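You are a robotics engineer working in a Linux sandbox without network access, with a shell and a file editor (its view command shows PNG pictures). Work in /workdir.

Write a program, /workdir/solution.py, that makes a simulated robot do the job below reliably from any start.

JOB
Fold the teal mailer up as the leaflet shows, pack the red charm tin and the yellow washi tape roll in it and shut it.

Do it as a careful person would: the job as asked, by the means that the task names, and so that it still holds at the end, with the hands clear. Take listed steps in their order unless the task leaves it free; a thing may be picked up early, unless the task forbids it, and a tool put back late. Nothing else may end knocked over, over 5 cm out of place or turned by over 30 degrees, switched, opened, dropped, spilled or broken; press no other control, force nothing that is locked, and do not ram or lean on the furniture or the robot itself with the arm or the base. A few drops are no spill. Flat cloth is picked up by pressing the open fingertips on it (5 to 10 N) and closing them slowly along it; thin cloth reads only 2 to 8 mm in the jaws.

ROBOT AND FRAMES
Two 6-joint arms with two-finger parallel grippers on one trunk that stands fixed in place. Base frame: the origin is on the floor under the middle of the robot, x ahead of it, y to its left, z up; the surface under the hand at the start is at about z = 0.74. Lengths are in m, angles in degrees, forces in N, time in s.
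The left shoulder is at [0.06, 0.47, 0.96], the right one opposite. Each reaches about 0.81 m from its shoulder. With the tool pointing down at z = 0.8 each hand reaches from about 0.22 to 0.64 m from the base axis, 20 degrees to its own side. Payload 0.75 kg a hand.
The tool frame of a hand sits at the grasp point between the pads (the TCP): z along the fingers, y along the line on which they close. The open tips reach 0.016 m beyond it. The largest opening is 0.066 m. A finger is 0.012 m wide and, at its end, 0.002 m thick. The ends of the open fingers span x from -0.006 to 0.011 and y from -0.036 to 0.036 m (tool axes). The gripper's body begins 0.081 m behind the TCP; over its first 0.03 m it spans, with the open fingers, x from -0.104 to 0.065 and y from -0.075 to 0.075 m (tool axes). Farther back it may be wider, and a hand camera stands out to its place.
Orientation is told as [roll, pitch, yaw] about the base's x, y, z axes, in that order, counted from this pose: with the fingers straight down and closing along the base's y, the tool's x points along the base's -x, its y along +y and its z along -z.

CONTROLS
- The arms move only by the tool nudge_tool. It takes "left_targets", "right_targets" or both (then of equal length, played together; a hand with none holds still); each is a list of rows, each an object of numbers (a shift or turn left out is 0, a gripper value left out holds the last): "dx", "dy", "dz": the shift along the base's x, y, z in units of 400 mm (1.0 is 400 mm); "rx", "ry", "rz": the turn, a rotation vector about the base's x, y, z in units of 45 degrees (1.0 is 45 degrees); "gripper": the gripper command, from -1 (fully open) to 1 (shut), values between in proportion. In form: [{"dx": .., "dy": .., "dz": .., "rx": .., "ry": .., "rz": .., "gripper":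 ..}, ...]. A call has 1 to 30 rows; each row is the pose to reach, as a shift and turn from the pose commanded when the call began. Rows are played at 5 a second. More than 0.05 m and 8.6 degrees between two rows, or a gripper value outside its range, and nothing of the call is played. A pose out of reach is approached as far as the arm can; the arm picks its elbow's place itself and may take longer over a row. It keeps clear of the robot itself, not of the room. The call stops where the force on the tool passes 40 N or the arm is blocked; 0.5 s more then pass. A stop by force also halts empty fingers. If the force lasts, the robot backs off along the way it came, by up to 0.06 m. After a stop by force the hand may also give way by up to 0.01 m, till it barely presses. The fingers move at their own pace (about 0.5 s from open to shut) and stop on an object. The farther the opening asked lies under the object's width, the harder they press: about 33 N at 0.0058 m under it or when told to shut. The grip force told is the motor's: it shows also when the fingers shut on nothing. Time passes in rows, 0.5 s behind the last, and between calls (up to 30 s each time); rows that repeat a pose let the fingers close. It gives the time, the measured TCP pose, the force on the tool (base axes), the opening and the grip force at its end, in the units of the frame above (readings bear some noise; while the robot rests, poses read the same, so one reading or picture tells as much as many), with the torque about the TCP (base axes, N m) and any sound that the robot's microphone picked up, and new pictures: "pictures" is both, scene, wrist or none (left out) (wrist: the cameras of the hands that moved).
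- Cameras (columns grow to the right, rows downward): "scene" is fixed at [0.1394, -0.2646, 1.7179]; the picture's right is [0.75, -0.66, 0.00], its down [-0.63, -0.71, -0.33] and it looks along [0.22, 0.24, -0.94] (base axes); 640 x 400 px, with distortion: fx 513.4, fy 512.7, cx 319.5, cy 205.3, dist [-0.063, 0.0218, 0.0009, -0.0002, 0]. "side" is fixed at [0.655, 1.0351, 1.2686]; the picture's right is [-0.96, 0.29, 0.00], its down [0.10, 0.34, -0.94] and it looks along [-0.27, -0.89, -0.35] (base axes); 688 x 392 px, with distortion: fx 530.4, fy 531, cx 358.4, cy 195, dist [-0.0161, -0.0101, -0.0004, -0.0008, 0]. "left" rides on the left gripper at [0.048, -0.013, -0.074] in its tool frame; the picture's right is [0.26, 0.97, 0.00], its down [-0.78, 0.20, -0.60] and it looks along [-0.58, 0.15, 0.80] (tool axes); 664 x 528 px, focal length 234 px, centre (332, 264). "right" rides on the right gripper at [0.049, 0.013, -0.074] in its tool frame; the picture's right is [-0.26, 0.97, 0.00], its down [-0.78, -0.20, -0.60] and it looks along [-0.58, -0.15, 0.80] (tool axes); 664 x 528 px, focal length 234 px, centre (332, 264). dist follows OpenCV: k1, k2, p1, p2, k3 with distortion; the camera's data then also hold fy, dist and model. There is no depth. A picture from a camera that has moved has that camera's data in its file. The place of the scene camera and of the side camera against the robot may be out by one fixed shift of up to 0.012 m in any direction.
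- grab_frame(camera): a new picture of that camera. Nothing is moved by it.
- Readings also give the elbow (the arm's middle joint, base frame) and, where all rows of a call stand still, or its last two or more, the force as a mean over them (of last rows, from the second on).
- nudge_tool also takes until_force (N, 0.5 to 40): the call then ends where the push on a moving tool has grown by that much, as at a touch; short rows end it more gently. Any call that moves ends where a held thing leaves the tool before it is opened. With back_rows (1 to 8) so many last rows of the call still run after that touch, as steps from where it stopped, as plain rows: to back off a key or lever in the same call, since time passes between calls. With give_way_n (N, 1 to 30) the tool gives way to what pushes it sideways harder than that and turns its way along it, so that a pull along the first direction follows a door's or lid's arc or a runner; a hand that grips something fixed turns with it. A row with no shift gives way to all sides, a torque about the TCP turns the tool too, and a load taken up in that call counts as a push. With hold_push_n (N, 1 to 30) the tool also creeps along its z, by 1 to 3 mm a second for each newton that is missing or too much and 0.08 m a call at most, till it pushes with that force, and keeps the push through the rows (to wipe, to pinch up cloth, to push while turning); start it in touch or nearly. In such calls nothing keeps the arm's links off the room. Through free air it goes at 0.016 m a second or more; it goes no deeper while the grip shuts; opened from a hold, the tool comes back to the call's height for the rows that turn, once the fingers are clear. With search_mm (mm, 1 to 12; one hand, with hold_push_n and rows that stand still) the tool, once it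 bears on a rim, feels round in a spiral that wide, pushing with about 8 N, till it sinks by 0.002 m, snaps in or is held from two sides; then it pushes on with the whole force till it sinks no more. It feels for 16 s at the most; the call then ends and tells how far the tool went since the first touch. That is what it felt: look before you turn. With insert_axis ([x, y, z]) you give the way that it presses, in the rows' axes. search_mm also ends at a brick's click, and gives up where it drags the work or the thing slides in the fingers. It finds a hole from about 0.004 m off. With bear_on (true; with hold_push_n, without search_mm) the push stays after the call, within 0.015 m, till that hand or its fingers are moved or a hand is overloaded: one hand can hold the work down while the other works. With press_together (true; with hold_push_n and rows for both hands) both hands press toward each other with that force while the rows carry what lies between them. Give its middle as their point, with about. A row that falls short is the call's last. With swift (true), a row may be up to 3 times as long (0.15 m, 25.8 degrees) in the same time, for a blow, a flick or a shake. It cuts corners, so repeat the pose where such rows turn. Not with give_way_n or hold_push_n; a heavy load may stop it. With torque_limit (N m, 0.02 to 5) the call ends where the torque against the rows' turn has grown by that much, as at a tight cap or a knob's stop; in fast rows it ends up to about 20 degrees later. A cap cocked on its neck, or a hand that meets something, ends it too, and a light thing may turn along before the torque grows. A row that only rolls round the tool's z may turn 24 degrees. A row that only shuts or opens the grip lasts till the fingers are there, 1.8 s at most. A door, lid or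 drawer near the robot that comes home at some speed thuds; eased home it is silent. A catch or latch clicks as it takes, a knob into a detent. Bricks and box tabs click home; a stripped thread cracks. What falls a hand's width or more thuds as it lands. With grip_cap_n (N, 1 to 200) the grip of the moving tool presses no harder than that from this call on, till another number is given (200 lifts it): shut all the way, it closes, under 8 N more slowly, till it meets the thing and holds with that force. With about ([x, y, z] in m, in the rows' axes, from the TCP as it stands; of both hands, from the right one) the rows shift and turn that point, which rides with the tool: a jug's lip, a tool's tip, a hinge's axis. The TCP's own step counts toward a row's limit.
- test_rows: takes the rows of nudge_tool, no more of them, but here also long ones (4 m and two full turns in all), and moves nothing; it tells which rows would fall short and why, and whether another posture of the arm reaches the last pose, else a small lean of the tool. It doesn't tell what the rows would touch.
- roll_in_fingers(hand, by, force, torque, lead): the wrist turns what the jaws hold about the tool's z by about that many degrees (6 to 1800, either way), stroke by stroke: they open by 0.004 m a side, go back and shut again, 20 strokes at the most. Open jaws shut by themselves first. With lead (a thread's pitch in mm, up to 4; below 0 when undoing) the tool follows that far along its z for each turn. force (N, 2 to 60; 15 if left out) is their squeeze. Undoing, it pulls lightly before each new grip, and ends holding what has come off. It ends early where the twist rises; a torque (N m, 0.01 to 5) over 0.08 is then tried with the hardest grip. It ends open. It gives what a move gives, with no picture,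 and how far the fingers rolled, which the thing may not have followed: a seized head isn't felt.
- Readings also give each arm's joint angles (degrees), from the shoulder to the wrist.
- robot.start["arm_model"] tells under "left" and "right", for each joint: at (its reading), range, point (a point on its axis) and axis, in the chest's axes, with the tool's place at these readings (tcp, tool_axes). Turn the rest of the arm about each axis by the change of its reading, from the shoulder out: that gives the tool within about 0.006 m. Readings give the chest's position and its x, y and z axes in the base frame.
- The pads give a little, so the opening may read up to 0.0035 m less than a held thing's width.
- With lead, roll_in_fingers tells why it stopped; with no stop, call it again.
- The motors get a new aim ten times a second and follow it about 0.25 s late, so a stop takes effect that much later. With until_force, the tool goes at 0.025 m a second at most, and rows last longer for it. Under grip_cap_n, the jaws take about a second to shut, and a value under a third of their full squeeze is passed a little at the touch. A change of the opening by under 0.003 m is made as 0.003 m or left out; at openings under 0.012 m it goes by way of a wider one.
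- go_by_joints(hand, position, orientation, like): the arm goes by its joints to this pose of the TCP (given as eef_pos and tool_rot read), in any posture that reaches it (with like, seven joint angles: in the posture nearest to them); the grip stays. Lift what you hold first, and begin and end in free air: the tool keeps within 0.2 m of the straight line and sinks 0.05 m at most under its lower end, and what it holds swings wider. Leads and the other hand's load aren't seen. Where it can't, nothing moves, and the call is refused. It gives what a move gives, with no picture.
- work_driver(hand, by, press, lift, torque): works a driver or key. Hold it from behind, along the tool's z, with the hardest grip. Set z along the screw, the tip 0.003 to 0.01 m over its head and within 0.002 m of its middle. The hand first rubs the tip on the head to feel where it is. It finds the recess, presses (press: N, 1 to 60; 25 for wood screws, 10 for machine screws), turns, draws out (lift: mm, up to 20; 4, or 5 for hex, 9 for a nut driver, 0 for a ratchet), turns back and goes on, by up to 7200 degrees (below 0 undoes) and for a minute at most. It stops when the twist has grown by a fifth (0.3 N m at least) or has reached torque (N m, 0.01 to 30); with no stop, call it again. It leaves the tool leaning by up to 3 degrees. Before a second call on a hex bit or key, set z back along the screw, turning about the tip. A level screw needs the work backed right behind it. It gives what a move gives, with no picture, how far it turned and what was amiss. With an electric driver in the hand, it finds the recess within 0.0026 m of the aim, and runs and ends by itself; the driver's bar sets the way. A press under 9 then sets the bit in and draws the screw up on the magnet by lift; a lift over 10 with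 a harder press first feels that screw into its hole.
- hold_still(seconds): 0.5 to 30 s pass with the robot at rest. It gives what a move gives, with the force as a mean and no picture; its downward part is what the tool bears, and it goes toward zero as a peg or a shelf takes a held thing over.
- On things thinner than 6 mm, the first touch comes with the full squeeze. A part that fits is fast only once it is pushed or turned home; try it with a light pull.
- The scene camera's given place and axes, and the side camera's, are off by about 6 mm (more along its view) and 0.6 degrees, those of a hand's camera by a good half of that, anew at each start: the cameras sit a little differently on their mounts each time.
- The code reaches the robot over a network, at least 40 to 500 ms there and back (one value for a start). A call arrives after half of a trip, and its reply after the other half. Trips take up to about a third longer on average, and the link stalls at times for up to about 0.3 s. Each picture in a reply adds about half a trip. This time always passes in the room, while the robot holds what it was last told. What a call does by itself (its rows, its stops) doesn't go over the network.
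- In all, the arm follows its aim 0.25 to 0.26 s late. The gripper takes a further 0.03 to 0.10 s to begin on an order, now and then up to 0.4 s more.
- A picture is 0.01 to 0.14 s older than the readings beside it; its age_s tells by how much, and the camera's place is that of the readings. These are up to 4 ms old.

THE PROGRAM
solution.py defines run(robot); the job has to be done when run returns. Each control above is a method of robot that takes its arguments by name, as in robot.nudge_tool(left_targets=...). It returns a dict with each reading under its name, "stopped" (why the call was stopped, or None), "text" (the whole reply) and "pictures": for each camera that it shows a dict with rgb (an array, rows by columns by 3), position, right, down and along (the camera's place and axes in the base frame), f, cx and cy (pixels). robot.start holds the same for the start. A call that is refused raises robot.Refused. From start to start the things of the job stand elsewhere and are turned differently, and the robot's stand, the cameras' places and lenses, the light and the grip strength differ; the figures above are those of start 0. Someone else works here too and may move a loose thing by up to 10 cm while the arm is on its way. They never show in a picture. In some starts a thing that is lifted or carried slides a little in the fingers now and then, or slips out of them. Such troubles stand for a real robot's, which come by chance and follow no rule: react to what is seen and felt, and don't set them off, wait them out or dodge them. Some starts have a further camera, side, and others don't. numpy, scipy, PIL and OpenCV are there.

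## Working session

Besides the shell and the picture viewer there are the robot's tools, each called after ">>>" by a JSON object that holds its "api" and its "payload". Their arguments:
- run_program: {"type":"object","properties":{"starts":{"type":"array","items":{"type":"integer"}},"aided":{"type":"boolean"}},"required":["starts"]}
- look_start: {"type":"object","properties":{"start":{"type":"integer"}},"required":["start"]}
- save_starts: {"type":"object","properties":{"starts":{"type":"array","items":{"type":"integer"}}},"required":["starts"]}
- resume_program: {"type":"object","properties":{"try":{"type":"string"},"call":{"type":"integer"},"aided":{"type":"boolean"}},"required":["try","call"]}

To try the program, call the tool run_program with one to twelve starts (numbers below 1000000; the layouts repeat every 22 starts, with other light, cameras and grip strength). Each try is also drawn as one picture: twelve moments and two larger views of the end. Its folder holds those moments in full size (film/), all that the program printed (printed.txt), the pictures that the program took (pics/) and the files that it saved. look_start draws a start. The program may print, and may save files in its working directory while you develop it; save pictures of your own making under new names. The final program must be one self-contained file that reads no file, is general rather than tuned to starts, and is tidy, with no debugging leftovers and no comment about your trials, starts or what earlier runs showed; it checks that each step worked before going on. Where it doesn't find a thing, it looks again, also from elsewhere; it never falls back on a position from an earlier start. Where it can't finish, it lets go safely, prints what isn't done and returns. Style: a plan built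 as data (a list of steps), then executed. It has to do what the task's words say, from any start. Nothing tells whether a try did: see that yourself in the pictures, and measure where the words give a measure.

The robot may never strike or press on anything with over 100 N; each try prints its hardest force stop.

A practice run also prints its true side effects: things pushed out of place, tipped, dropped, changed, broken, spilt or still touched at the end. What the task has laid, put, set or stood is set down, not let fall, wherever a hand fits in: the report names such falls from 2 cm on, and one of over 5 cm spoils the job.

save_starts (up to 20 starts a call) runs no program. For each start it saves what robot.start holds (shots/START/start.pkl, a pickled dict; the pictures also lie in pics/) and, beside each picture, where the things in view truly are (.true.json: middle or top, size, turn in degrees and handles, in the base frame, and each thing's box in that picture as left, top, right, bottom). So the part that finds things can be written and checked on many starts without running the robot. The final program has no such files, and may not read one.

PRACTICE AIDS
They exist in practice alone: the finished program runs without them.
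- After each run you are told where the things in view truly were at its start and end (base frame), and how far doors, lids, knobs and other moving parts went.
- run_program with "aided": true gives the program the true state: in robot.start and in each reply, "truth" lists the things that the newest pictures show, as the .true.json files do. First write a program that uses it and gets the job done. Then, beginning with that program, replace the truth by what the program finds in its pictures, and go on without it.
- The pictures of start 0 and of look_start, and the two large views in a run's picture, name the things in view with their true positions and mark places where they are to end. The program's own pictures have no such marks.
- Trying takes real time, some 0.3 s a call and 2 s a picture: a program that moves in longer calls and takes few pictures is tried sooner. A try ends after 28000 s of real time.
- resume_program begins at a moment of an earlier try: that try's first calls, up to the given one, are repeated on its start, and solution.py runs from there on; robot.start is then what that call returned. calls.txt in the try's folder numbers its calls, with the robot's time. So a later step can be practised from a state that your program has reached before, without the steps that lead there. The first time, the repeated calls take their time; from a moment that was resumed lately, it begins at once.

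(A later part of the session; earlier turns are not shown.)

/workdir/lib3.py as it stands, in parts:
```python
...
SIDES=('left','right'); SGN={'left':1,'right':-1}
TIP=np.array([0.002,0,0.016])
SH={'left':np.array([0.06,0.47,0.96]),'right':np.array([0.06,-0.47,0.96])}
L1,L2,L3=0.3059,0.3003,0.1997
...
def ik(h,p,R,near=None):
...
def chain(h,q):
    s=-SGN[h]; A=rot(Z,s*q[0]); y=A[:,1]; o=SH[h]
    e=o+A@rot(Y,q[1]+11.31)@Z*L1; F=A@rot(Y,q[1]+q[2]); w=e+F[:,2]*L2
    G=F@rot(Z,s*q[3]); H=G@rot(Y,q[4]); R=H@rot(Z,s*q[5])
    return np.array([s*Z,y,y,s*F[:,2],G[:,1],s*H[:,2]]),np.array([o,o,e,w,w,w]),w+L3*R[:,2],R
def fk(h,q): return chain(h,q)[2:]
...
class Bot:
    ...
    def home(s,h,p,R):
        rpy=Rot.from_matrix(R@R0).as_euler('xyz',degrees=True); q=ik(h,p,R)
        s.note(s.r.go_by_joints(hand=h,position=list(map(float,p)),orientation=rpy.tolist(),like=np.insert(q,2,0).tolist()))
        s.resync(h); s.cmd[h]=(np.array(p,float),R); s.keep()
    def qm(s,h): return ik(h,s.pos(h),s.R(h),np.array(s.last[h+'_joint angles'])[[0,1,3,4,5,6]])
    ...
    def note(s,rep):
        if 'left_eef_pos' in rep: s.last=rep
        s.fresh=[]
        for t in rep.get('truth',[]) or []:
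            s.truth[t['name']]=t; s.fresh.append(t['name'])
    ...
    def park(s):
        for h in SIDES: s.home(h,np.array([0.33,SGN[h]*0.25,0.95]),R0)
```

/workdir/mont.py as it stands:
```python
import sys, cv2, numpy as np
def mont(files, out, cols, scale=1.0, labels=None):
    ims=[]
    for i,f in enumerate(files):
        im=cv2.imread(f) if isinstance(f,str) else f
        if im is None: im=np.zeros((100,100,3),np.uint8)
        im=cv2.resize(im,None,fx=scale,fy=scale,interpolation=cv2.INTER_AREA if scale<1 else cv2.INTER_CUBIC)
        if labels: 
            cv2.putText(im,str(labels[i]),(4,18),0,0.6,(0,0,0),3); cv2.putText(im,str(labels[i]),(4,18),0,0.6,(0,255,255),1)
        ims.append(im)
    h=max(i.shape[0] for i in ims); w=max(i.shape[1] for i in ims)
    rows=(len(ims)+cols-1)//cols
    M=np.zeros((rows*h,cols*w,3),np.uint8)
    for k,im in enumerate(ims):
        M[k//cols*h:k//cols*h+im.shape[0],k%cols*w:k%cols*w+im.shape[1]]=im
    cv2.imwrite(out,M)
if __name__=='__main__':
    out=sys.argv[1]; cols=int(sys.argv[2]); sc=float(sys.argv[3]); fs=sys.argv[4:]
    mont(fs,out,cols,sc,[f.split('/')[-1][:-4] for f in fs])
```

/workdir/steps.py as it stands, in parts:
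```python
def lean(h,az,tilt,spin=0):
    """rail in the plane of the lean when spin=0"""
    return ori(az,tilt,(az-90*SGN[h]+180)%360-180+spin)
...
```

>>> {"api": "run_program", "payload": {"starts": [14,36], "aided": true}}

```text
start 14: the program ran to its end; ended at 74 s after 38 calls; force stops 0; side effects: swap box is still touched; picture: runs/020_start14/film.png
truly, at the start (base frame, m): teal mailer middle [0.339, 0.015, 0.741], turned -92.0 degrees; red charm tin middle [0.441, -0.289, 0.749], turned -128.0 degrees; teal mailer inside top [0.343, 0.015, 0.743], turned -92.0 degrees; yellow washi tape roll middle [0.452, 0.327, 0.748], turned -77.0 degrees; teal mailer left outer wall middle [0.343, 0.133, 0.741], turned to -0.0 degrees (shut 90.0, open 0.0); teal mailer left wall top middle [0.344, 0.165, 0.741], turned to 0.0 degrees (shut 90.0, open 0.0); teal mailer left inner wall middle [0.345, 0.198, 0.741], turned to 0.0 degrees (shut 90.0, open 0.0); teal mailer left front ear middle [0.258, 0.127, 0.741], turned to -0.0 degrees (shut 90.0, open 0.0); teal mailer left back ear middle [0.427, 0.122, 0.741], turned to 0.0 degrees (shut 90.0, open 0.0); teal mailer front wall middle [0.253, 0.018, 0.741], turned to 0.0 degrees (shut 90.0, open 0.0); teal mailer back wall middle [0.425, 0.012, 0.741], turned to -0.0 degrees (shut 90.0, open 0.0); teal mailer left lid wing middle [0.513, 0.107, 0.741], turned to 0.0 degrees (shut 90.0, open 0.0); teal mailer right front ear middle [0.25, -0.092, 0.741], turned to -0.0 degrees (shut 90.0, open 0.0); teal mailer lid middle [0.509, 0.009, 0.741], turned to -0.0 degrees (shut 90.0, open 0.0); teal mailer right outer wall middle [0.335, -0.103, 0.741], turned to -0.0 degrees (shut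 90.0, open 0.0); teal mailer right wall top middle [0.334, -0.136, 0.741], turned to 0.0 degrees (shut 90.0, open 0.0)
truly, at the end (base frame, m): teal mailer middle [0.344, -0.028, 0.741], turned -100.0 degrees; red charm tin middle [0.441, -0.289, 0.749], turned -128.0 degrees; teal mailer inside top [0.348, -0.029, 0.743], turned -100.0 degrees; yellow washi tape roll middle [0.452, 0.327, 0.748], turned -77.0 degrees; teal mailer front wall middle [0.259, -0.013, 0.742], turned to 0.3 degrees (shut 90.0, open 0.0); teal mailer right back ear middle [0.402, -0.148, 0.762], turned to 28.0 degrees (shut 90.0, open 0.0); teal mailer right inner wall middle [0.311, -0.209, 0.742], turned to -0.0 degrees (shut 90.0, open 0.0); teal mailer right wall top middle [0.317, -0.177, 0.742], turned to -0.1 degrees (shut 90.0, open 0.0); teal mailer right lid wing middle [0.488, -0.155, 0.78], turned to -1.4 degrees (shut 90.0, open 0.0); teal mailer right outer wall middle [0.323, -0.145, 0.742], turned to 0.3 degrees (shut 90.0, open 0.0); teal mailer back wall middle [0.427, -0.043, 0.752], turned to 20.2 degrees (shut 90.0, open 0.0); teal mailer left outer wall middle [0.365, 0.088, 0.742], turned to 0.2 degrees (shut 90.0, open 0.0); teal mailer left front ear middle [0.28, 0.095, 0.742], turned to 0.1 degrees (shut 90.0, open 0.0); teal mailer right front ear middle [0.241, -0.122, 0.742], turned to 0.1 degrees (shut 90.0, open 0.0); teal mailer left wall top middle [0.37, 0.12, 0.742], turned to -0.0 degrees (shut 90.0, open 0.0); teal mailer left back ear middle [0.445, 0.065, 0.751], turned to 0.1 degrees (shut 90.0, open 0.0)
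truly, parts that move: teal mailer left outer wall turns from 90 (shut) to 0 (open) degrees: -0 at the start, -0 to 0.2 on the way, 0.2 at the end; teal mailer left wall top turns from 90 (shut) to 0 (open) degrees: 0 at the start, 0 to 0 on the way, -0 at the end; teal mailer left inner wall turns from 90 (shut) to 0 (open) degrees: 0 at the start, 0 to 0 on the way, -0 at the end; teal mailer left front ear turns from 90 (shut) to 0 (open) degrees: -0 at the start, -0 to 0.1 on the way, 0.1 at the end; teal mailer left back ear turns from 90 (shut) to 0 (open) degrees: 0 at the start, 0 to 0.1 on the way, 0.1 at the end; teal mailer front wall turns from 90 (shut) to 0 (open) degrees: 0 at the start, 0 to 0.3 on the way, 0.3 at the end; teal mailer back wall turns from 90 (shut) to 0 (open) degrees: -0 at the start, -0 to 58.7 on the way, 20.2 at the end; teal mailer left lid wing turns from 90 (shut) to 0 (open) degrees: 0 at the start, 0 to 0 on the way, 0 at the end
6 press|l:e(1,-2,2) F(2,-2,-4) r:e(-1,-1,-2) F(-1,-1,-6)|0,-1,1 y0|
  ! right hand out of reach, approached as far as the arm can: row 9 (row 9: the arm can't take that pose from this posture; short by 0.006 m and 2.0 degr
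7 drag|l:e(5,3,1) F(3,-9,-11) r:e(13,-5,1) F(-11,-2,-10)|-8,-33,1 y-15|
at [330. -18.] -17.0
15 pre|l:e(0,-1,5) F(7,-13,-13) r:e(2,-2,0) F(1,13,-14)|2,-2,1 y0|
18 a 40 r 52|r:e(5,2,3) F(-3,6,-6)|4,-3,1 y2|eRB=39
20 rest||4,-4,1 y2|eRB=15
22 hold|l:e(2,-4,4) F(2,-1,-8) r:e(5,4,-1) F(-4,-1,-2)|6,-6,1 y2|eRB=15
23 wedge|r:e(15,-6,-2) F(5,23,-12)|11,-4,1 y5|B=6 eRB=38
24 b20|r:e(14,-6,-7) F(3,18,-11)|11,-4,2 y5|B=14 eRB=39
25 b40|r:e(13,-8,-9) F(-1,13,-6)|11,-4,2 y5|B=35 eRB=41
26 b62|r:e(16,-9,-10) F(-5,10,-5)|11,-4,1 y5|B=57 eRB=39
28 out||12,-4,1 y5|B=27 eRB=20
29 wedge|r:e(5,-2,-1) F(6,19,-9)|13,-3,1 y6|B=22 eRB=65
30 c25|r:e(4,-3,-7) F(5,16,-5)|13,-3,1 y6|B=31 eRB=64
31 c50|r:e(8,-5,-10) F(2,17,-6)|13,-3,2 y6|B=53 eRB=59 wR=-2
32 c75|r:e(-8,7,-1) F(1,3,-1)|13,-2,1 y7|B=21 eRB=112
33 c100|r:e(-7,5,-3) F(2,10,-9)|13,-2,1 y7|B=21 eRB=57
35 out||13,-2,1 y7|B=20 eRB=28

start 36: the program ran to its end; ended at 76 s after 45 calls; force stops 6, the hardest at 42 N; side effects: swap box is still touched; swap box right back ear is still touched; picture: runs/020_start36/film.png
truly, at the start (base frame, m): teal mailer middle [0.339, 0.015, 0.741], turned -92.0 degrees; red charm tin middle [0.441, -0.289, 0.749], turned -128.0 degrees; teal mailer inside top [0.343, 0.015, 0.743], turned -92.0 degrees; yellow washi tape roll middle [0.452, 0.327, 0.748], turned -77.0 degrees; teal mailer left inner wall middle [0.345, 0.198, 0.741], turned to 0.0 degrees (shut 90.0, open 0.0); teal mailer left wall top middle [0.344, 0.165, 0.741], turned to 0.0 degrees (shut 90.0, open 0.0); teal mailer left outer wall middle [0.343, 0.133, 0.741], turned to -0.0 degrees (shut 90.0, open 0.0); teal mailer left back ear middle [0.427, 0.122, 0.741], turned to 0.0 degrees (shut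 90.0, open 0.0); teal mailer left front ear middle [0.258, 0.127, 0.741], turned to -0.0 degrees (shut 90.0, open 0.0); teal mailer right wall top middle [0.334, -0.136, 0.741], turned to 0.0 degrees (shut 90.0, open 0.0); teal mailer right inner wall middle [0.333, -0.168, 0.741], turned to 0.0 degrees (shut 90.0, open 0.0); teal mailer right outer wall middle [0.335, -0.103, 0.741], turned to -0.0 degrees (shut 90.0, open 0.0); teal mailer right front ear middle [0.25, -0.092, 0.741], turned to -0.0 degrees (shut 90.0, open 0.0); teal mailer right back ear middle [0.42, -0.098, 0.741], turned to 0.0 degrees (shut 90.0, open 0.0); teal mailer left lid wing middle [0.513, 0.107, 0.741], turned to 0.0 degrees (shut 90.0, open 0.0); teal mailer back wall middle [0.425, 0.012, 0.741], turned to -0.0 degrees (shut 90.0, open 0.0)
truly, at the end (base frame, m): teal mailer middle [0.346, -0.01, 0.742], turned -92.0 degrees; red charm tin middle [0.441, -0.289, 0.749], turned -128.0 degrees; teal mailer inside top [0.35, -0.01, 0.743], turned -92.0 degrees; yellow washi tape roll middle [0.452, 0.327, 0.748], turned -77.0 degrees; teal mailer right back ear middle [0.426, -0.116, 0.758], turned to 41.2 degrees (shut 90.0, open 0.0); teal mailer front wall middle [0.26, -0.006, 0.742], turned to 0.4 degrees (shut 90.0, open 0.0); teal mailer right outer wall middle [0.341, -0.127, 0.742], turned to 0.3 degrees (shut 90.0, open 0.0); teal mailer right wall top middle [0.34, -0.16, 0.742], turned to -0.1 degrees (shut 90.0, open 0.0); teal mailer right inner wall middle [0.338, -0.193, 0.742], turned to -0.0 degrees (shut 90.0, open 0.0); teal mailer right lid wing middle [0.513, -0.115, 0.742], turned to 0.2 degrees (shut 90.0, open 0.0); teal mailer back wall middle [0.432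, -0.013, 0.742], turned to -0.7 degrees (shut 90.0, open 0.0); teal mailer left outer wall middle [0.35, 0.108, 0.742], turned to 0.1 degrees (shut 90.0, open 0.0); teal mailer left front ear middle [0.265, 0.104, 0.742], turned to 0.1 degrees (shut 90.0, open 0.0); teal mailer right front ear middle [0.257, -0.116, 0.742], turned to 0.1 degrees (shut 90.0, open 0.0); teal mailer left wall top middle [0.351, 0.141, 0.742], turned to -0.0 degrees (shut 90.0, open 0.0); teal mailer left back ear middle [0.434, 0.097, 0.742], turned to 0.3 degrees (shut 90.0, open 0.0)
truly, parts that move: teal mailer left inner wall turns from 90 (shut) to 0 (open) degrees: 0 at the start, 0 to 0 on the way, -0 at the end; teal mailer left wall top turns from 90 (shut) to 0 (open) degrees: 0 at the start, 0 to 0 on the way, -0 at the end; teal mailer left outer wall turns from 90 (shut) to 0 (open) degrees: -0 at the start, -0 to 0.4 on the way, 0.1 at the end; teal mailer left back ear turns from 90 (shut) to 0 (open) degrees: 0 at the start, 0 to 0.3 on the way, 0.3 at the end; teal mailer left front ear turns from 90 (shut) to 0 (open) degrees: -0 at the start, -0 to 0.1 on the way, 0.1 at the end; teal mailer right wall top turns from 90 (shut) to 0 (open) degrees: 0 at the start, -0.1 to 0 on the way, -0.1 at the end; teal mailer right inner wall turns from 90 (shut) to 0 (open) degrees: 0 at the start, 0 to 0 on the way, -0 at the end; teal mailer right outer wall turns from 90 (shut) to 0 (open) degrees: -0 at the start, -0 to 0.3 on the way, 0.3 at the end
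6 press|l:e(1,-1,1) F(-1,1,-10) r:e(-2,1,-3) F(1,2,-8)|0,-1,1 y0|
  ! right hand out of reach, approached as far as the arm can: row 9 (row 9: the arm can't take that pose from this posture; short by 0.005 m and 2.0 degr
7 drag|l:e(6,3,2) F(0,-5,-14) r:e(12,-3,2) F(-9,1,-30)|-7,-30,1 y-13|
at [332. -15.] -15.000000000000002
15 pre|l:e(3,1,5) F(4,-12,-14) r:e(5,-1,0) F(5,20,-11)|1,-2,1 y0|
  STOPPED stopped in row 3 (left hand): the force on the tool passed its limit at 40 N (the readings
18 a 43 r 45|r:e(-6,9,1) F(-3,-6,5)|2,-1,1 y2|
20 rest||2,-1,1 y2|
  STOPPED stopped in row 4 (right hand): the force on the tool passed its limit at 40 N (the reading
22 pre|l:e(0,0,0) F(0,0,0) r:e(0,0,0) F(0,0,0)|3,-2,1 y2|
25 a 44 r 46|r:e(-4,8,2) F(-2,-3,3)|3,-2,1 y2|
27 rest||3,-2,1 y2|
29 pre|l:e(4,-1,5) F(-1,-7,-15) r:e(2,-2,0) F(0,7,-7)|3,-2,1 y2|
32 a 38 r 51|r:e(0,2,2) F(-1,3,-1)|3,-2,1 y2|eRB=38
34 rest||3,-2,1 y2|eRB=14
36 hold|l:e(3,0,4) F(-1,0,-18) r:e(0,-1,0) F(0,1,0)|4,-4,1 y1|eRB=14
  STOPPED stopped in row 2 (left hand): the force on the tool passed its limit at 42 N (the readings
37 wedge|r:e(0,0,0) F(0,0,0)|6,-3,2 y2|eRB=36
  STOPPED stopped in row 7 (left hand): the force on the tool passed its limit at 40 N (the readings
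38 c25|r:e(0,0,0) F(0,0,0)|11,9,1 y13|eRB=22
39 c50|r:e(15,-13,-5) F(-5,7,3)|11,9,1 y13|eRB=43
40 c75|r:e(20,-20,-13) F(-9,9,4)|7,6,1 y10|eRB=48
  STOPPED stopped in row 3 (left hand): the force on the tool passed its limit at 41 N (the readings
41 c100|r:e(0,0,0) F(0,0,0)|6,5,2 y9|eRB=45
  STOPPED stopped in row 6 (left hand): the force on the tool passed its limit at 40 N (the readings
43 out||11,11,2 y13|eRB=41
```

```bash
cd /workdir; python3 - <<'E'
import pickle,numpy as np
np.set_printoptions(precision=1,suppress=True,linewidth=200)
for r in ('020_start36',):
    L=pickle.load(open(f'runs/{r}/log.pkl','rb'))
    for i in (5,6,7,12,13,14,15,16,20,21,28,29,35,36,37):
        l=L[i]; print(i+1,*[f"{h[0]} q{np.round(l[h]['q'])} d{l[h]['qc']-l[h]['q']} f{np.round(l[h]['f'])}" for h in (('left','right') if i<8 or i in (20,21) else ('left',))])
E
grep -n "nudge" runs/020_start36/calls.txt | sed -n 4,5p | cut -c1-300
```

```text
6 l q[ 51.  31. 116.  67.   6.  13.] d[ 0.   1.  -0.3 -1.  -0.1  1. ] f[-8. 11. 21.] r q[ 48.  36. 106.  55.  24.   1.] d[-0.1  0.7 -0.5 -0.  -0.2 -0.3] f[ -9. -10.  16.]
7 l q[ 47.  38. 102.  51.  25.   6.] d[ 1.1  1.  -0.5 -0.9  0.2  0.2] f[-7. 15. 23.] r q[ 58.  29. 123. 116.   3. -31.] d[  3.   -0.8   1.9  48.4  -0.6 -45.2] f[6. 2. 2.]
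8 l q[ 47.  38. 101.  49.  26.   7.] d[-0.1 -0.  -0.3  0.  -0.1 -0.2] f[-4.  5.  9.] r q[ 57.  29. 122. 112.   4. -28.] d[  1.3  -1.3   0.3  28.6  -0.9 -25.7] f[-2. -2.  1.]
13 l q[  51.   45.   89.   53.   30. -169.] d[ 0.2  2.6 -0.3 -0.9 -0.3  1. ] f[-7. 14. 31.]
14 l q[  51.   45.   89.   54.   30. -169.] d[ 0.3  2.6 -0.2 -1.2 -0.2  1.2] f[-8. 13. 31.]
15 l q[  51.   45.   88.   52.   30. -166.] d[ 2.3  2.2 -0.   0.5 -0.4 -0.6] f[-8. 22. 30.]
16 l q[  51.   45.   88.   51.   30. -166.] d[-0.1 -1.1 -0.3  0.  -0.  -0.1] f[-1.  0.  1.]
17 l q[  51.   45.   89.   53.   30. -168.] d[ 1.7  2.2  0.8 -0.7 -0.   0.5] f[-1.  9. 31.]
21 l q[  51.   45.   88.   54.   30. -168.] d[ 0.3  2.3  1.2 -1.4 -0.3  0.9] f[-4.  4. 31.] r q[ 42.  33. 104.  12.  33.  48.] d[ 0.1  0.8 -1.1 -0.1  0.  -0.6] f[-9. -9. 27.]
22 l q[  51.   45.   88.   53.   30. -168.] d[-0.1 -1.1 -0.3  0.  -0.  -0.1] f[ 1. -1.  1.] r q[ 42.  34. 103.  12.  34.  50.] d[-0.  -1.1 -0.5 -0.   0.1 -0. ] f[2. 2. 2.]
29 l q[  51.   45.   88.   53.   30. -167.] d[ 2.2  2.   1.  -0.6  0.2  0.3] f[-0.  9. 31.]
30 l q[  51.   45.   88.   53.   30. -167.] d[ 1.6  2.1  1.1 -0.9  0.1  0.3] f[ 3.  3. 31.]
36 l q[  53.   42.   96.   59.   26. -172.] d[ 0.2  2.4 -0.1 -1.1 -0.2  0.5] f[-6. 13. 33.]
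37 l q[  53.   42.   95.   59.   27. -172.] d[-0.1 -1.1 -0.3  0.  -0.  -0.1] f[-2.  4.  5.]
38 l q[  52.   42.   95.   58.   26. -172.] d[-0.1 -1.1 -0.3  0.  -0.  -0.1] f[-4.  5.  4.]
7:7 12.3 s nudge_tool
8:8 13.7 s nudge_tool
```

View /workdir/runs/020_start14/film.png

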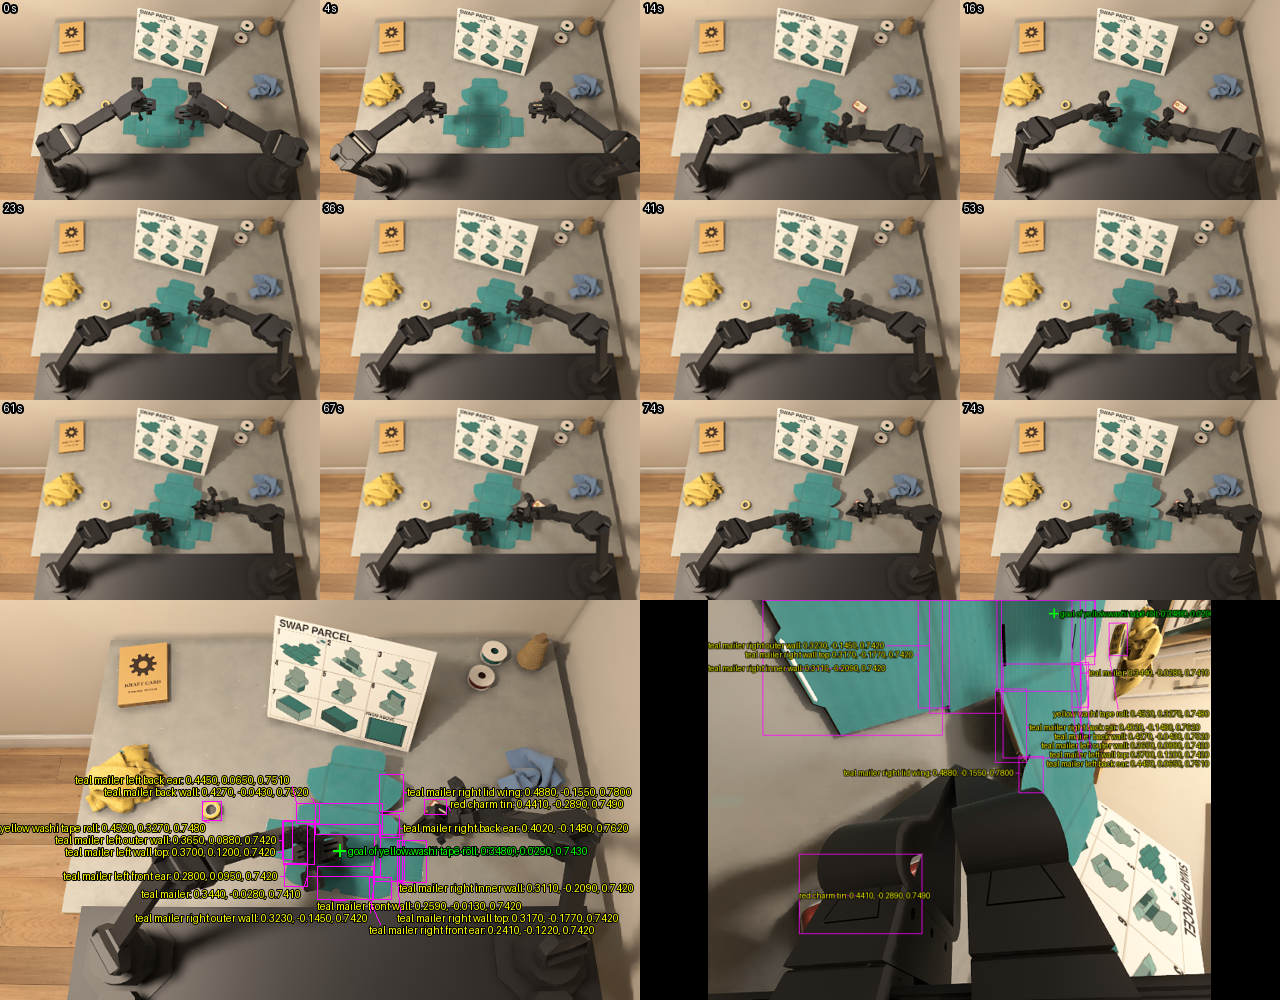

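```bash
cd /workdir; python3 - <<'E'
import pickle,numpy as np
np.set_printoptions(precision=1,suppress=True,linewidth=200)
L=pickle.load(open(f'runs/020_start14/log.pkl','rb'))
for i in range(21,35):
    l=L[i]; h='right'; print(i+1,f"q{np.round(l[h]['q'])} d{l[h]['qc']-l[h]['q']} f{np.round(l[h]['f'])} m{np.array(l[h]['m'])}")
E
ls runs/020_start14/pics | grep png; python3 - <<'E'
import cv2,sys
sys.path.insert(0,'/workdir')
from mont import mont
import glob
fs=sorted(glob.glob('/workdir/runs/020_start14/pics/*side.png'))[1:]
mont([cv2.imread(f)[60:330,150:560] for f in fs],'/workdir/v/a.png',2,1.8)
E
```

```text
22 q[ 41.  32. 105.  13.  34.  46.] d[ 0.9 -1.2  0.9 -1.6 -1.2  3.5] f[-4. -4.  4.] m[-0.1  0.1  0.1]
23 q[ 34.  36. 113. 107.  29. -49.] d[ 2.4 -1.3  0.2  2.5  0.  -0.5] f[ -8. -14.   4.] m[-0.   0.1  0.1]
24 q[ 34.  35. 113. 105.  29. -47.] d[ 2.2 -3.5  1.4  2.7 -0.6  0.1] f[ 11.   2. -15.] m[ 0.2 -0.1  0.1]
25 q[ 34.  33. 114. 104.  28. -45.] d[ 2.7 -3.5  1.   2.2 -0.4  1. ] f[ 10.   1. -16.] m[ 0.2 -0.1  0.1]
26 q[ 36.  30. 116. 105.  27. -44.] d[ 3.4 -3.6  0.9  2.1 -0.2  1.4] f[ 10.  -1. -14.] m[-0.2 -0.2 -0.1]
27 q[ 36.  30. 116. 105.  27. -44.] d[ 3.4 -3.6  0.9  2.1 -0.2  1.4] f[ 10.  -1. -14.] m[-0.2 -0.2 -0.1]
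28 q[ 25.  28. 128. 107.  36. -59.] d[ 0.6 -2.5  1.5  2.2 -0.7 -0.6] f[ 6.  3. -7.] m[-0.2  0.  -0.2]
29 q[ 29.  40. 111.  95.  38. -50.] d[ 1.5 -1.3  0.4  2.6 -0.8 -0.1] f[-10. -10.   5.] m[0.1 0.1 0.1]
30 q[ 29.  39. 111.  93.  37. -49.] d[ 1.2 -3.4  0.8  2.5 -0.7  0.4] f[  2.  -2. -12.] m[0.2 0.  0.1]
31 q[ 30.  36. 113.  92.  36. -46.] d[ 2.2 -3.9  1.6  2.  -0.5  0.4] f[ 10.  -0. -10.] m[ 0.1 -0.1  0.1]
32 q[ 34.  32. 116.  95.  36. -46.] d[ 0.2 -2.7  1.4  1.5 -0.5  0.3] f[ 6.  4. -6.] m[-0.2 -0.1 -0. ]
33 q[ 36.  31. 119.  99.  35. -49.] d[ 0.7 -2.7  1.5  1.8 -1.1  0.1] f[ 5.  3. -7.] m[0.1 0.1 0.2]
34 q[ 36.  31. 119.  99.  35. -49.] d[ 0.7 -2.7  1.5  1.8 -1.1  0.1] f[ 5.  3. -7.] m[0.1 0.1 0.2]
35 q[ 18.  34. 123.  91.  43. -59.] d[ 0.1 -1.9  1.7  2.2 -0.2 -1. ] f[ 5.  3. -7.] m[-0.1 -0.  -0.2]
000_left.png
000_right.png
000_scene.png
000_side.png
003_scene.png
012_scene.png
036_side.png
046_side.png
049_scene.png
```

View /workdir/v/a.png

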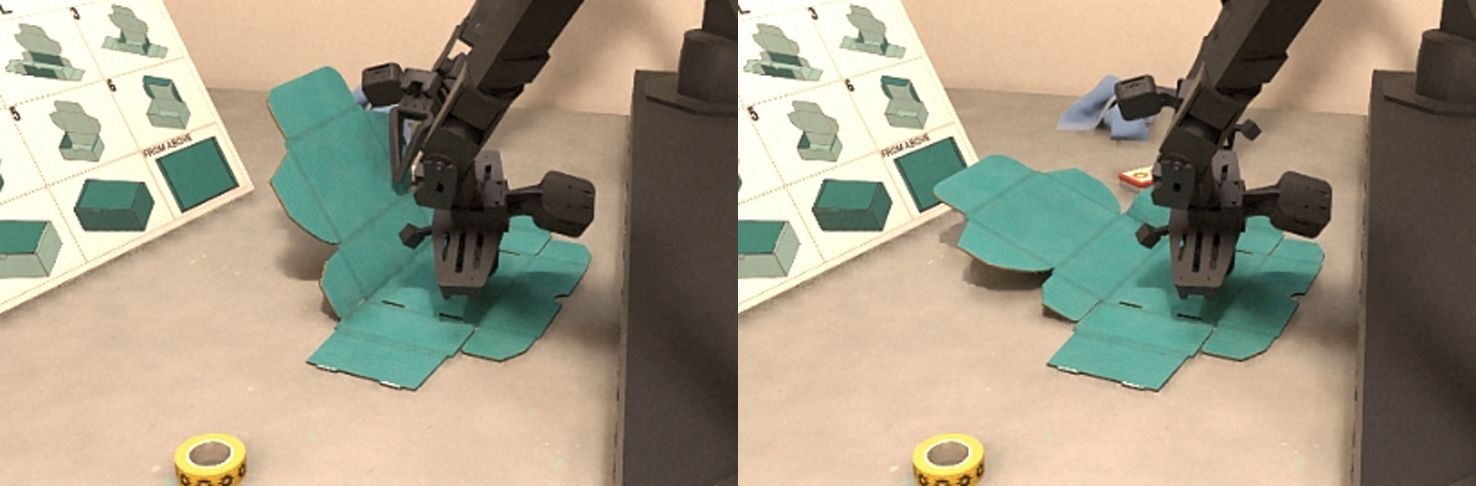

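```bash
cd /workdir
cat > e14.py <<'E'
def run(robot):
    b=Bot(robot); b.park(); rng=np.random.default_rng(b.variant); D=[]
    for it in range(22):
        qs={}
        for h in SIDES:
            while True:
                tip=np.array([rng.uniform(0.3,0.45),SGN[h]*rng.uniform(0.12,0.25),rng.uniform(0.86,0.92)])
                R=lean(h,SGN[h]*rng.uniform(20,170),rng.uniform(0,55),rng.choice([0,90,-90,180])); p=tip-R@TIP; q=ik(h,p,R)
                w=p-L3*R[:,2]
                if 0.3<np.linalg.norm(w-SH[h])<0.55 and q[4]>18 and abs(q[3])<150 and abs(q[5])<165 and w[0]>0.25: break
            try: b.home(h,p,R); qs[h]=q
            except robot.Refused as e: print('refused',str(e)[:80])
        if len(qs)<2: continue
        for k,sg in enumerate((1,-1,1)):
            rows={}; cq={}
            for h in SIDES:
                if k==0: b.q0=getattr(b,'q0',{}); b.q0[h]=rng.choice([-1,1],6)
                cq[h]=qs[h]+sg*b.q0[h]*np.array([1.2,1.8,1.8,2.5,2.5,2.5]); pc,Rc=fk(h,cq[h]); p0,Ra=b.cmd[h]
                r=np.r_[(pc-p0)/0.4,Rot.from_matrix(Rc@Ra.T).as_rotvec(degrees=True)/45]
                rows[h+'_targets']=[dict(zip(('dx','dy','dz','rx','ry','rz'),map(float,r*t))) for t in (0.25,0.5,0.75,1,1)]; b.cmd[h]=(pc,Rc)
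            rep=robot.nudge_tool(**rows); b.note(rep)
            if rep['stopped'] or 'out of reach' in rep['text']: print('bad',it); break
            if k:
                for h in SIDES: D.append(dict(h=h,qc=cq[h],q=b.qm(h),dir=sg*b.q0[h],f=rep[h+'_wrist_force'],m=rep[h+'_moment'],j=rep[h+'_joint angles']))
    pickle.dump(D,open('cal.pkl','wb')); print(len(D))
E
cat lib3.py steps.py e14.py > solution.py
```

```text
(no output)
```

>>> {"api": "run_program", "payload": {"starts": [14,41,57], "aided": true}}

```text
start 14: the program ran to its end; ended at 233 s after 112 calls; force stops 0; side effects: none; picture: runs/021_start14/film.png
truly, at the start (base frame, m): teal mailer middle [0.339, 0.015, 0.741], turned -92.0 degrees; red charm tin middle [0.441, -0.289, 0.749], turned -128.0 degrees; teal mailer inside top [0.343, 0.015, 0.743], turned -92.0 degrees; yellow washi tape roll middle [0.452, 0.327, 0.748], turned -77.0 degrees; teal mailer left outer wall middle [0.343, 0.133, 0.741], turned to -0.0 degrees (shut 90.0, open 0.0); teal mailer left wall top middle [0.344, 0.165, 0.741], turned to 0.0 degrees (shut 90.0, open 0.0); teal mailer left inner wall middle [0.345, 0.198, 0.741], turned to 0.0 degrees (shut 90.0, open 0.0); teal mailer left front ear middle [0.258, 0.127, 0.741], turned to -0.0 degrees (shut 90.0, open 0.0); teal mailer left back ear middle [0.427, 0.122, 0.741], turned to 0.0 degrees (shut 90.0, open 0.0); teal mailer front wall middle [0.253, 0.018, 0.741], turned to 0.0 degrees (shut 90.0, open 0.0); teal mailer back wall middle [0.425, 0.012, 0.741], turned to -0.0 degrees (shut 90.0, open 0.0); teal mailer left lid wing middle [0.513, 0.107, 0.741], turned to 0.0 degrees (shut 90.0, open 0.0); teal mailer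 right front ear middle [0.25, -0.092, 0.741], turned to -0.0 degrees (shut 90.0, open 0.0); teal mailer lid middle [0.509, 0.009, 0.741], turned to -0.0 degrees (shut 90.0, open 0.0); teal mailer right outer wall middle [0.335, -0.103, 0.741], turned to -0.0 degrees (shut 90.0, open 0.0); teal mailer right wall top middle [0.334, -0.136, 0.741], turned to 0.0 degrees (shut 90.0, open 0.0)
truly, at the end (base frame, m): teal mailer middle [0.339, 0.015, 0.741], turned -92.0 degrees; red charm tin middle [0.441, -0.289, 0.749], turned -128.0 degrees; teal mailer inside top [0.343, 0.015, 0.743], turned -92.0 degrees; yellow washi tape roll middle [0.452, 0.327, 0.748], turned -77.0 degrees; teal mailer left inner wall middle [0.345, 0.198, 0.741], turned to 0.0 degrees (shut 90.0, open 0.0); teal mailer left wall top middle [0.344, 0.165, 0.741], turned to 0.0 degrees (shut 90.0, open 0.0); teal mailer left back ear middle [0.427, 0.122, 0.741], turned to 0.0 degrees (shut 90.0, open 0.0); teal mailer left outer wall middle [0.343, 0.133, 0.741], turned to -0.0 degrees (shut 90.0, open 0.0); teal mailer right inner wall middle [0.333, -0.168, 0.741], turned to 0.0 degrees (shut 90.0, open 0.0); teal mailer right wall top middle [0.334, -0.136, 0.741], turned to 0.0 degrees (shut 90.0, open 0.0); teal mailer left lid wing middle [0.513, 0.107, 0.741], turned to 0.0 degrees (shut 90.0, open 0.0); teal mailer right outer wall middle [0.335, -0.103, 0.741], turned to -0.0 degrees (shut 90.0, open 0.0); teal mailer right front ear middle [0.25, -0.092, 0.741], turned to -0.0 degrees (shut 90.0, open 0.0); teal mailer right back ear middle [0.42, -0.098, 0.741], turned to 0.0 degrees (shut 90.0, open 0.0); teal mailer left front ear middle [0.258, 0.127, 0.741], turned to -0.0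 degrees (shut 90.0, open 0.0); teal mailer back wall middle [0.425, 0.012, 0.741], turned to -0.0 degrees (shut 90.0, open 0.0)
truly, parts that move: teal mailer left outer wall turns from 90 (shut) to 0 (open) degrees: -0 at the start, -0 to -0 on the way, -0 at the end; teal mailer left wall top turns from 90 (shut) to 0 (open) degrees: 0 at the start, 0 to 0 on the way, 0 at the end; teal mailer left inner wall turns from 90 (shut) to 0 (open) degrees: 0 at the start, 0 to 0 on the way, 0 at the end; teal mailer left front ear turns from 90 (shut) to 0 (open) degrees: -0 at the start, -0 to -0 on the way, -0 at the end; teal mailer left back ear turns from 90 (shut) to 0 (open) degrees: 0 at the start, 0 to 0 on the way, 0 at the end; teal mailer front wall turns from 90 (shut) to 0 (open) degrees: 0 at the start, 0 to 0 on the way, 0 at the end; teal mailer back wall turns from 90 (shut) to 0 (open) degrees: -0 at the start, -0 to -0 on the way, -0 at the end; teal mailer left lid wing turns from 90 (shut) to 0 (open) degrees: 0 at the start, 0 to 0 on the way, 0 at the end
88

start 41: the program ran to its end; ended at 243 s after 112 calls; force stops 0; side effects: none; picture: runs/021_start41/film.png
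truly, at the start (base frame, m): teal mailer middle [0.351, 0.036, 0.741], turned -95.0 degrees; red charm tin middle [0.399, -0.3, 0.749], turned -104.0 degrees; teal mailer inside top [0.355, 0.035, 0.743], turned -95.0 degrees; yellow washi tape roll middle [0.412, 0.369, 0.748], turned -105.0 degrees; teal mailer left inner wall middle [0.366, 0.218, 0.741], turned to 0.0 degrees (shut 90.0, open 0.0); teal mailer left wall top middle [0.363, 0.186, 0.741], turned to 0.0 degrees (shut 90.0, open 0.0); teal mailer left back ear middle [0.444, 0.138, 0.741], turned to 0.0 degrees (shut 90.0, open 0.0); teal mailer left outer wall middle [0.361, 0.153, 0.741], turned to -0.0 degrees (shut 90.0, open 0.0); teal mailer right outer wall middle [0.341, -0.082, 0.741], turned to -0.0 degrees (shut 90.0, open 0.0); teal mailer right wall top middle [0.338, -0.115, 0.741], turned to 0.0 degrees (shut 90.0, open 0.0); teal mailer right inner wall middle [0.336, -0.147, 0.741], turned to 0.0 degrees (shut 90.0, open 0.0); teal mailer left lid wing middle [0.53, 0.12, 0.741], turned to 0.0 degrees (shut 90.0, open 0.0); teal mailer right back ear middle [0.426, -0.081, 0.741], turned to 0.0 degrees (shut 90.0, open 0.0); teal mailer right front ear middle [0.257, -0.067, 0.741], turned to -0.0 degrees (shut 90.0, open 0.0); teal mailer left front ear middle [0.275, 0.152, 0.741], turned to -0.0 degrees (shut 90.0, open 0.0); teal mailer back wall middle [0.437, 0.029, 0.741], turned to -0.0 degrees (shut 90.0, open 0.0)
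truly, at the end (base frame, m): teal mailer middle [0.351, 0.036, 0.741], turned -95.0 degrees; red charm tin middle [0.399, -0.3, 0.749], turned -104.0 degrees; teal mailer inside top [0.355, 0.035, 0.743], turned -95.0 degrees; yellow washi tape roll middle [0.412, 0.369, 0.748], turned -105.0 degrees; teal mailer left inner wall middle [0.366, 0.218, 0.741], turned to 0.0 degrees (shut 90.0, open 0.0); teal mailer left wall top middle [0.363, 0.186, 0.741], turned to 0.0 degrees (shut 90.0, open 0.0); teal mailer left outer wall middle [0.361, 0.153, 0.741], turned to -0.0 degrees (shut 90.0, open 0.0); teal mailer left front ear middle [0.275, 0.152, 0.741], turned to -0.0 degrees (shut 90.0, open 0.0); teal mailer right inner wall middle [0.336, -0.147, 0.741], turned to 0.0 degrees (shut 90.0, open 0.0); teal mailer left back ear middle [0.444, 0.138, 0.741], turned to 0.0 degrees (shut 90.0, open 0.0); teal mailer right wall top middle [0.338, -0.115, 0.741], turned to 0.0 degrees (shut 90.0, open 0.0); teal mailer right outer wall middle [0.341, -0.082, 0.741], turned to -0.0 degrees (shut 90.0, open 0.0); teal mailer right back ear middle [0.426, -0.081, 0.741], turned to 0.0 degrees (shut 90.0, open 0.0); teal mailer front wall middle [0.265, 0.043, 0.741], turned to 0.0 degrees (shut 90.0, open 0.0); teal mailer right front ear middle [0.257, -0.067, 0.741], turned to -0.0 degrees (shut 90.0, open 0.0); teal mailer right lid wing middle [0.513, -0.077, 0.741], turned to 0.0 degrees (shut 90.0, open 0.0)
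truly, parts that move: teal mailer left inner wall turns from 90 (shut) to 0 (open) degrees: 0 at the start, 0 to 0 on the way, 0 at the end; teal mailer left wall top turns from 90 (shut) to 0 (open) degrees: 0 at the start, 0 to 0 on the way, 0 at the end; teal mailer left back ear turns from 90 (shut) to 0 (open) degrees: 0 at the start, 0 to 0 on the way, 0 at the end; teal mailer left outer wall turns from 90 (shut) to 0 (open) degrees: -0 at the start, -0 to -0 on the way, -0 at the end; teal mailer right outer wall turns from 90 (shut) to 0 (open) degrees: -0 at the start, -0 to -0 on the way, -0 at the end; teal mailer right wall top turns from 90 (shut) to 0 (open) degrees: 0 at the start, 0 to 0 on the way, 0 at the end; teal mailer right inner wall turns from 90 (shut) to 0 (open) degrees: 0 at the start, 0 to 0 on the way, 0 at the end; teal mailer left lid wing turns from 90 (shut) to 0 (open) degrees: 0 at the start, 0 to 0 on the way, 0 at the end
88

start 57: the program ran to its end; ended at 243 s after 112 calls; force stops 0; side effects: none; picture: runs/021_start57/film.png
truly, at the start (base frame, m): teal mailer middle [0.254, -0.015, 0.741], turned -82.0 degrees; red charm tin middle [0.33, -0.334, 0.749], turned -64.0 degrees; teal mailer inside top [0.258, -0.014, 0.743], turned -82.0 degrees; yellow washi tape roll middle [0.33, 0.298, 0.748], turned -88.0 degrees; teal mailer left back ear middle [0.322, 0.106, 0.741], turned to 0.0 degrees (shut 90.0, open 0.0); teal mailer left lid wing middle [0.409, 0.107, 0.741], turned to 0.0 degrees (shut 90.0, open 0.0); teal mailer left outer wall middle [0.237, 0.102, 0.741], turned to -0.0 degrees (shut 90.0, open 0.0); teal mailer left wall top middle [0.232, 0.134, 0.741], turned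 to 0.0 degrees (shut 90.0, open 0.0); teal mailer left inner wall middle [0.227, 0.166, 0.741], turned to 0.0 degrees (shut 90.0, open 0.0); teal mailer back wall middle [0.339, -0.003, 0.741], turned to -0.0 degrees (shut 90.0, open 0.0); teal mailer lid middle [0.423, 0.01, 0.741], turned to -0.0 degrees (shut 90.0, open 0.0); teal mailer right back ear middle [0.354, -0.111, 0.741], turned to 0.0 degrees (shut 90.0, open 0.0); teal mailer right outer wall middle [0.271, -0.132, 0.741], turned to -0.0 degrees (shut 90.0, open 0.0); teal mailer left front ear middle [0.154, 0.081, 0.741], turned to -0.0 degrees (shut 90.0, open 0.0); teal mailer right wall top middle [0.276, -0.164, 0.741], turned to 0.0 degrees (shut 90.0, open 0.0); teal mailer right inner wall middle [0.281, -0.196, 0.741], turned to 0.0 degrees (shut 90.0, open 0.0)
truly, at the end (base frame, m): teal mailer middle [0.254, -0.015, 0.741], turned -82.0 degrees; red charm tin middle [0.33, -0.334, 0.749], turned -64.0 degrees; teal mailer inside top [0.258, -0.014, 0.743], turned -82.0 degrees; yellow washi tape roll middle [0.33, 0.298, 0.748], turned -88.0 degrees; teal mailer right lid wing middle [0.438, -0.088, 0.741], turned to 0.0 degrees (shut 90.0, open 0.0); teal mailer right back ear middle [0.354, -0.111, 0.741], turned to 0.0 degrees (shut 90.0, open 0.0); teal mailer left inner wall middle [0.227, 0.166, 0.741], turned to 0.0 degrees (shut 90.0, open 0.0); teal mailer left back ear middle [0.322, 0.106, 0.741], turned to 0.0 degrees (shut 90.0, open 0.0); teal mailer left wall top middle [0.232, 0.134, 0.741], turned to 0.0 degrees (shut 90.0, open 0.0); teal mailer left outer wall middle [0.237, 0.102, 0.741], turned to -0.0 degrees (shut 90.0, open 0.0); teal mailer right inner wall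 middle [0.281, -0.196, 0.741], turned to 0.0 degrees (shut 90.0, open 0.0); teal mailer right wall top middle [0.276, -0.164, 0.741], turned to 0.0 degrees (shut 90.0, open 0.0); teal mailer left lid wing middle [0.409, 0.107, 0.741], turned to 0.0 degrees (shut 90.0, open 0.0); teal mailer right outer wall middle [0.271, -0.132, 0.741], turned to -0.0 degrees (shut 90.0, open 0.0); teal mailer lid middle [0.423, 0.01, 0.741], turned to -0.0 degrees (shut 90.0, open 0.0); teal mailer back wall middle [0.339, -0.003, 0.741], turned to -0.0 degrees (shut 90.0, open 0.0)
truly, parts that move: teal mailer left back ear turns from 90 (shut) to 0 (open) degrees: 0 at the start, 0 to 0 on the way, 0 at the end; teal mailer left lid wing turns from 90 (shut) to 0 (open) degrees: 0 at the start, 0 to 0 on the way, 0 at the end; teal mailer left outer wall turns from 90 (shut) to 0 (open) degrees: -0 at the start, -0 to -0 on the way, -0 at the end; teal mailer left wall top turns from 90 (shut) to 0 (open) degrees: 0 at the start, 0 to 0 on the way, 0 at the end; teal mailer left inner wall turns from 90 (shut) to 0 (open) degrees: 0 at the start, 0 to 0 on the way, 0 at the end; teal mailer back wall turns from 90 (shut) to 0 (open) degrees: -0 at the start, -0 to -0 on the way, -0 at the end; teal mailer lid turns from 90 (shut) to 0 (open) degrees: -0 at the start, -0 to -0 on the way, -0 at the end; teal mailer right back ear turns from 90 (shut) to 0 (open) degrees: 0 at the start, 0 to 0 on the way, 0 at the end
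88
```

```bash
cd /workdir; cat > an3.py <<'E'
from lib3 import *
np.set_printoptions(precision=2,suppress=True,linewidth=200)
def reg(h,q):
    ax,pt,p,R=chain(h,q); e=pt[2]; w=pt[3]; o=pt[0]
    def tq(P,first,vec=False):
        t=np.einsum('ij,ij->i',ax,np.cross(P if vec else P-pt,-Z)); t[first:]=0; return t
    return np.array([tq(e,2),tq((e+w)/2,3),tq(w,3),tq(R[:,2]*0.1+0*pt,6,True),tq(R[:,0]*0.1+0*pt,6,True)]).T
for r in ('14','41','57'):
  D=pickle.load(open(f'runs/021_start{r}/cal.pkl','rb'))
  for h in SIDES:
    d=[x for x in D if x['h']==h]
    S=np.array([(a['q']-a['qc']+b['q']-b['qc'])/2 for a,b in zip(d[::2],d[1::2])]); B=np.array([((a['qc']-a['q'])*a['dir']+(b['qc']-b['q'])*b['dir'])/2 for a,b in zip(d[::2],d[1::2])])
    G=np.array([reg(h,a['q']) for a in d[::2]])
    print(r,h[0],'sag',S.mean(0),S.std(0),'band',B.mean(0),B.std(0))
    if r=='14':
      for j in range(1,6):
        A=G[:,j][:,np.abs(G[:,j]).max(0)>1e-6]; c=np.linalg.lstsq(A,S[:,j],rcond=None)[0]; g=A@c
        cb=np.linalg.lstsq(np.c_[np.ones(len(g)),np.abs(g)],B[:,j],rcond=None)[0]
        print('   j',j,c,'res %.3f'%np.std(S[:,j]-g),'band',cb,'res %.3f'%np.std(B[:,j]-cb[0]-cb[1]*np.abs(g)))
E
python3 an3.py
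```

```text
14 l sag [ 0.    0.97  0.4  -0.14  0.01  0.02] [0.08 0.2  0.19 0.15 0.2  0.12] band [0.13 0.71 0.41 0.15 0.18 0.18] [0.08 0.11 0.15 0.17 0.18 0.17]
   j 1 [ 0.66  0.99  1.33  1.06 -0.45] res 0.103 band [0.32 0.4 ] res 0.086
   j 2 [ 0.6   1.19  0.9  -0.35] res 0.188 band [0.18 0.58] res 0.144
   j 3 [ 4.81 -0.44] res 0.098 band [ 0.18 -0.14] res 0.174
   j 4 [2.85 0.  ] res 0.174 band [ 0.29 -1.52] res 0.160
   j 5 [0.01] res 0.120 band [ 0.17 67.45] res 0.171
14 r sag [-0.05  0.83  0.46 -0.09  0.03 -0.06] [0.1  0.24 0.18 0.22 0.15 0.2 ] band [0.15 0.65 0.4  0.23 0.25 0.06] [0.07 0.14 0.12 0.14 0.11 0.22]
   j 1 [ 3.33  1.59 -0.15  3.14  0.48] res 0.126 band [0.28 0.45] res 0.108
   j 2 [ 0.71  1.42  0.39 -0.81] res 0.161 band [ 0.65 -0.53] res 0.109
   j 3 [ 6.5  -0.01] res 0.153 band [0.17 0.44] res 0.129
   j 4 [2.71 0.2 ] res 0.133 band [ 0.26 -0.25] res 0.108
   j 5 [-0.69] res 0.201 band [ 0.07 -1.18] res 0.223
41 l sag [ 0.    0.93  0.4  -0.16 -0.03  0.03] [0.09 0.13 0.15 0.11 0.16 0.18] band [0.11 0.65 0.32 0.2  0.24 0.14] [0.07 0.09 0.11 0.11 0.11 0.17]
41 r sag [-0.03  0.86  0.45 -0.08 -0.02 -0.05] [0.06 0.17 0.16 0.09 0.12 0.11] band [0.15 0.71 0.4  0.21 0.24 0.2 ] [0.08 0.1  0.1  0.12 0.11 0.18]
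57 l sag [-0.01  0.92  0.4  -0.13 -0.02 -0.  ] [0.05 0.16 0.11 0.11 0.11 0.14] band [0.15 0.7  0.31 0.15 0.18 0.16] [0.05 0.13 0.12 0.13 0.12 0.12]
57 r sag [ 0.01  0.93  0.35 -0.16  0.03  0.03] [0.05 0.15 0.09 0.15 0.12 0.14] band [0.14 0.67 0.36 0.18 0.21 0.16] [0.07 0.08 0.13 0.17 0.13 0.21]
```

```bash
cd /workdir; cat >> an3.py <<'E'
print('---')
S=[];B=[];G=[]
for r in ('14','41','57'):
  D=pickle.load(open(f'runs/021_start{r}/cal.pkl','rb'))
  for h in SIDES:
    d=[x for x in D if x['h']==h]
    for a,b in zip(d[::2],d[1::2]):
        S.append((a['q']-a['qc']+b['q']-b['qc'])/2); B.append(((a['qc']-a['q'])*a['dir']+(b['qc']-b['q'])*b['dir'])/2); G.append(reg(h,a['q']))
S,B,G=map(np.array,(S,B,G))
for j in range(1,6):
    A=G[:,j][:,np.abs(G[:,j]).max(0)>1e-6]
    A=A[:,{1:[0,2,3],2:[1,2],3:[0],4:[0],5:[0]}[j]]
    c=np.linalg.lstsq(A,S[:,j],rcond=None)[0]; g=A@c
    cb=np.linalg.lstsq(np.c_[np.ones(len(g)),np.abs(g)],B[:,j],rcond=None)[0]
    print('j',j,c,'res %.3f'%np.std(S[:,j]-g),'band',cb,'res %.3f'%np.std(B[:,j]-cb[0]-cb[1]*np.abs(g)), B[:,j].mean())
D=pickle.load(open(f'runs/021_start14/cal.pkl','rb'))
print(np.array([np.array(x['j'])[[0,1,3,4,5,6]]-x['q'] for x in D]).std(0),np.array([np.array(x['j'])[[0,1,3,4,5,6]]-x['q'] for x in D]).mean(0))
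E
python3 an3.py | sed -n '/---/,$p'
```

```text
---
j 1 [2.09 1.48 2.1 ] res 0.100 band [0.28 0.45] res 0.090 0.6817675679654425
j 2 [1.59 1.26] res 0.154 band [0.33 0.1 ] res 0.127 0.36526078293374953
j 3 [5.07] res 0.115 band [0.17 0.11] res 0.144 0.18743014288600607
j 4 [2.44] res 0.134 band [ 0.24 -0.37] res 0.129 0.2164962775501138
j 5 [-0.98] res 0.152 band [ 0.16 -0.75] res 0.186 0.1501215618289753
[0.04 0.04 0.06 0.07 0.06 0.08] [-0.    0.13 -0.16 -0.    0.02 -0.04]
```

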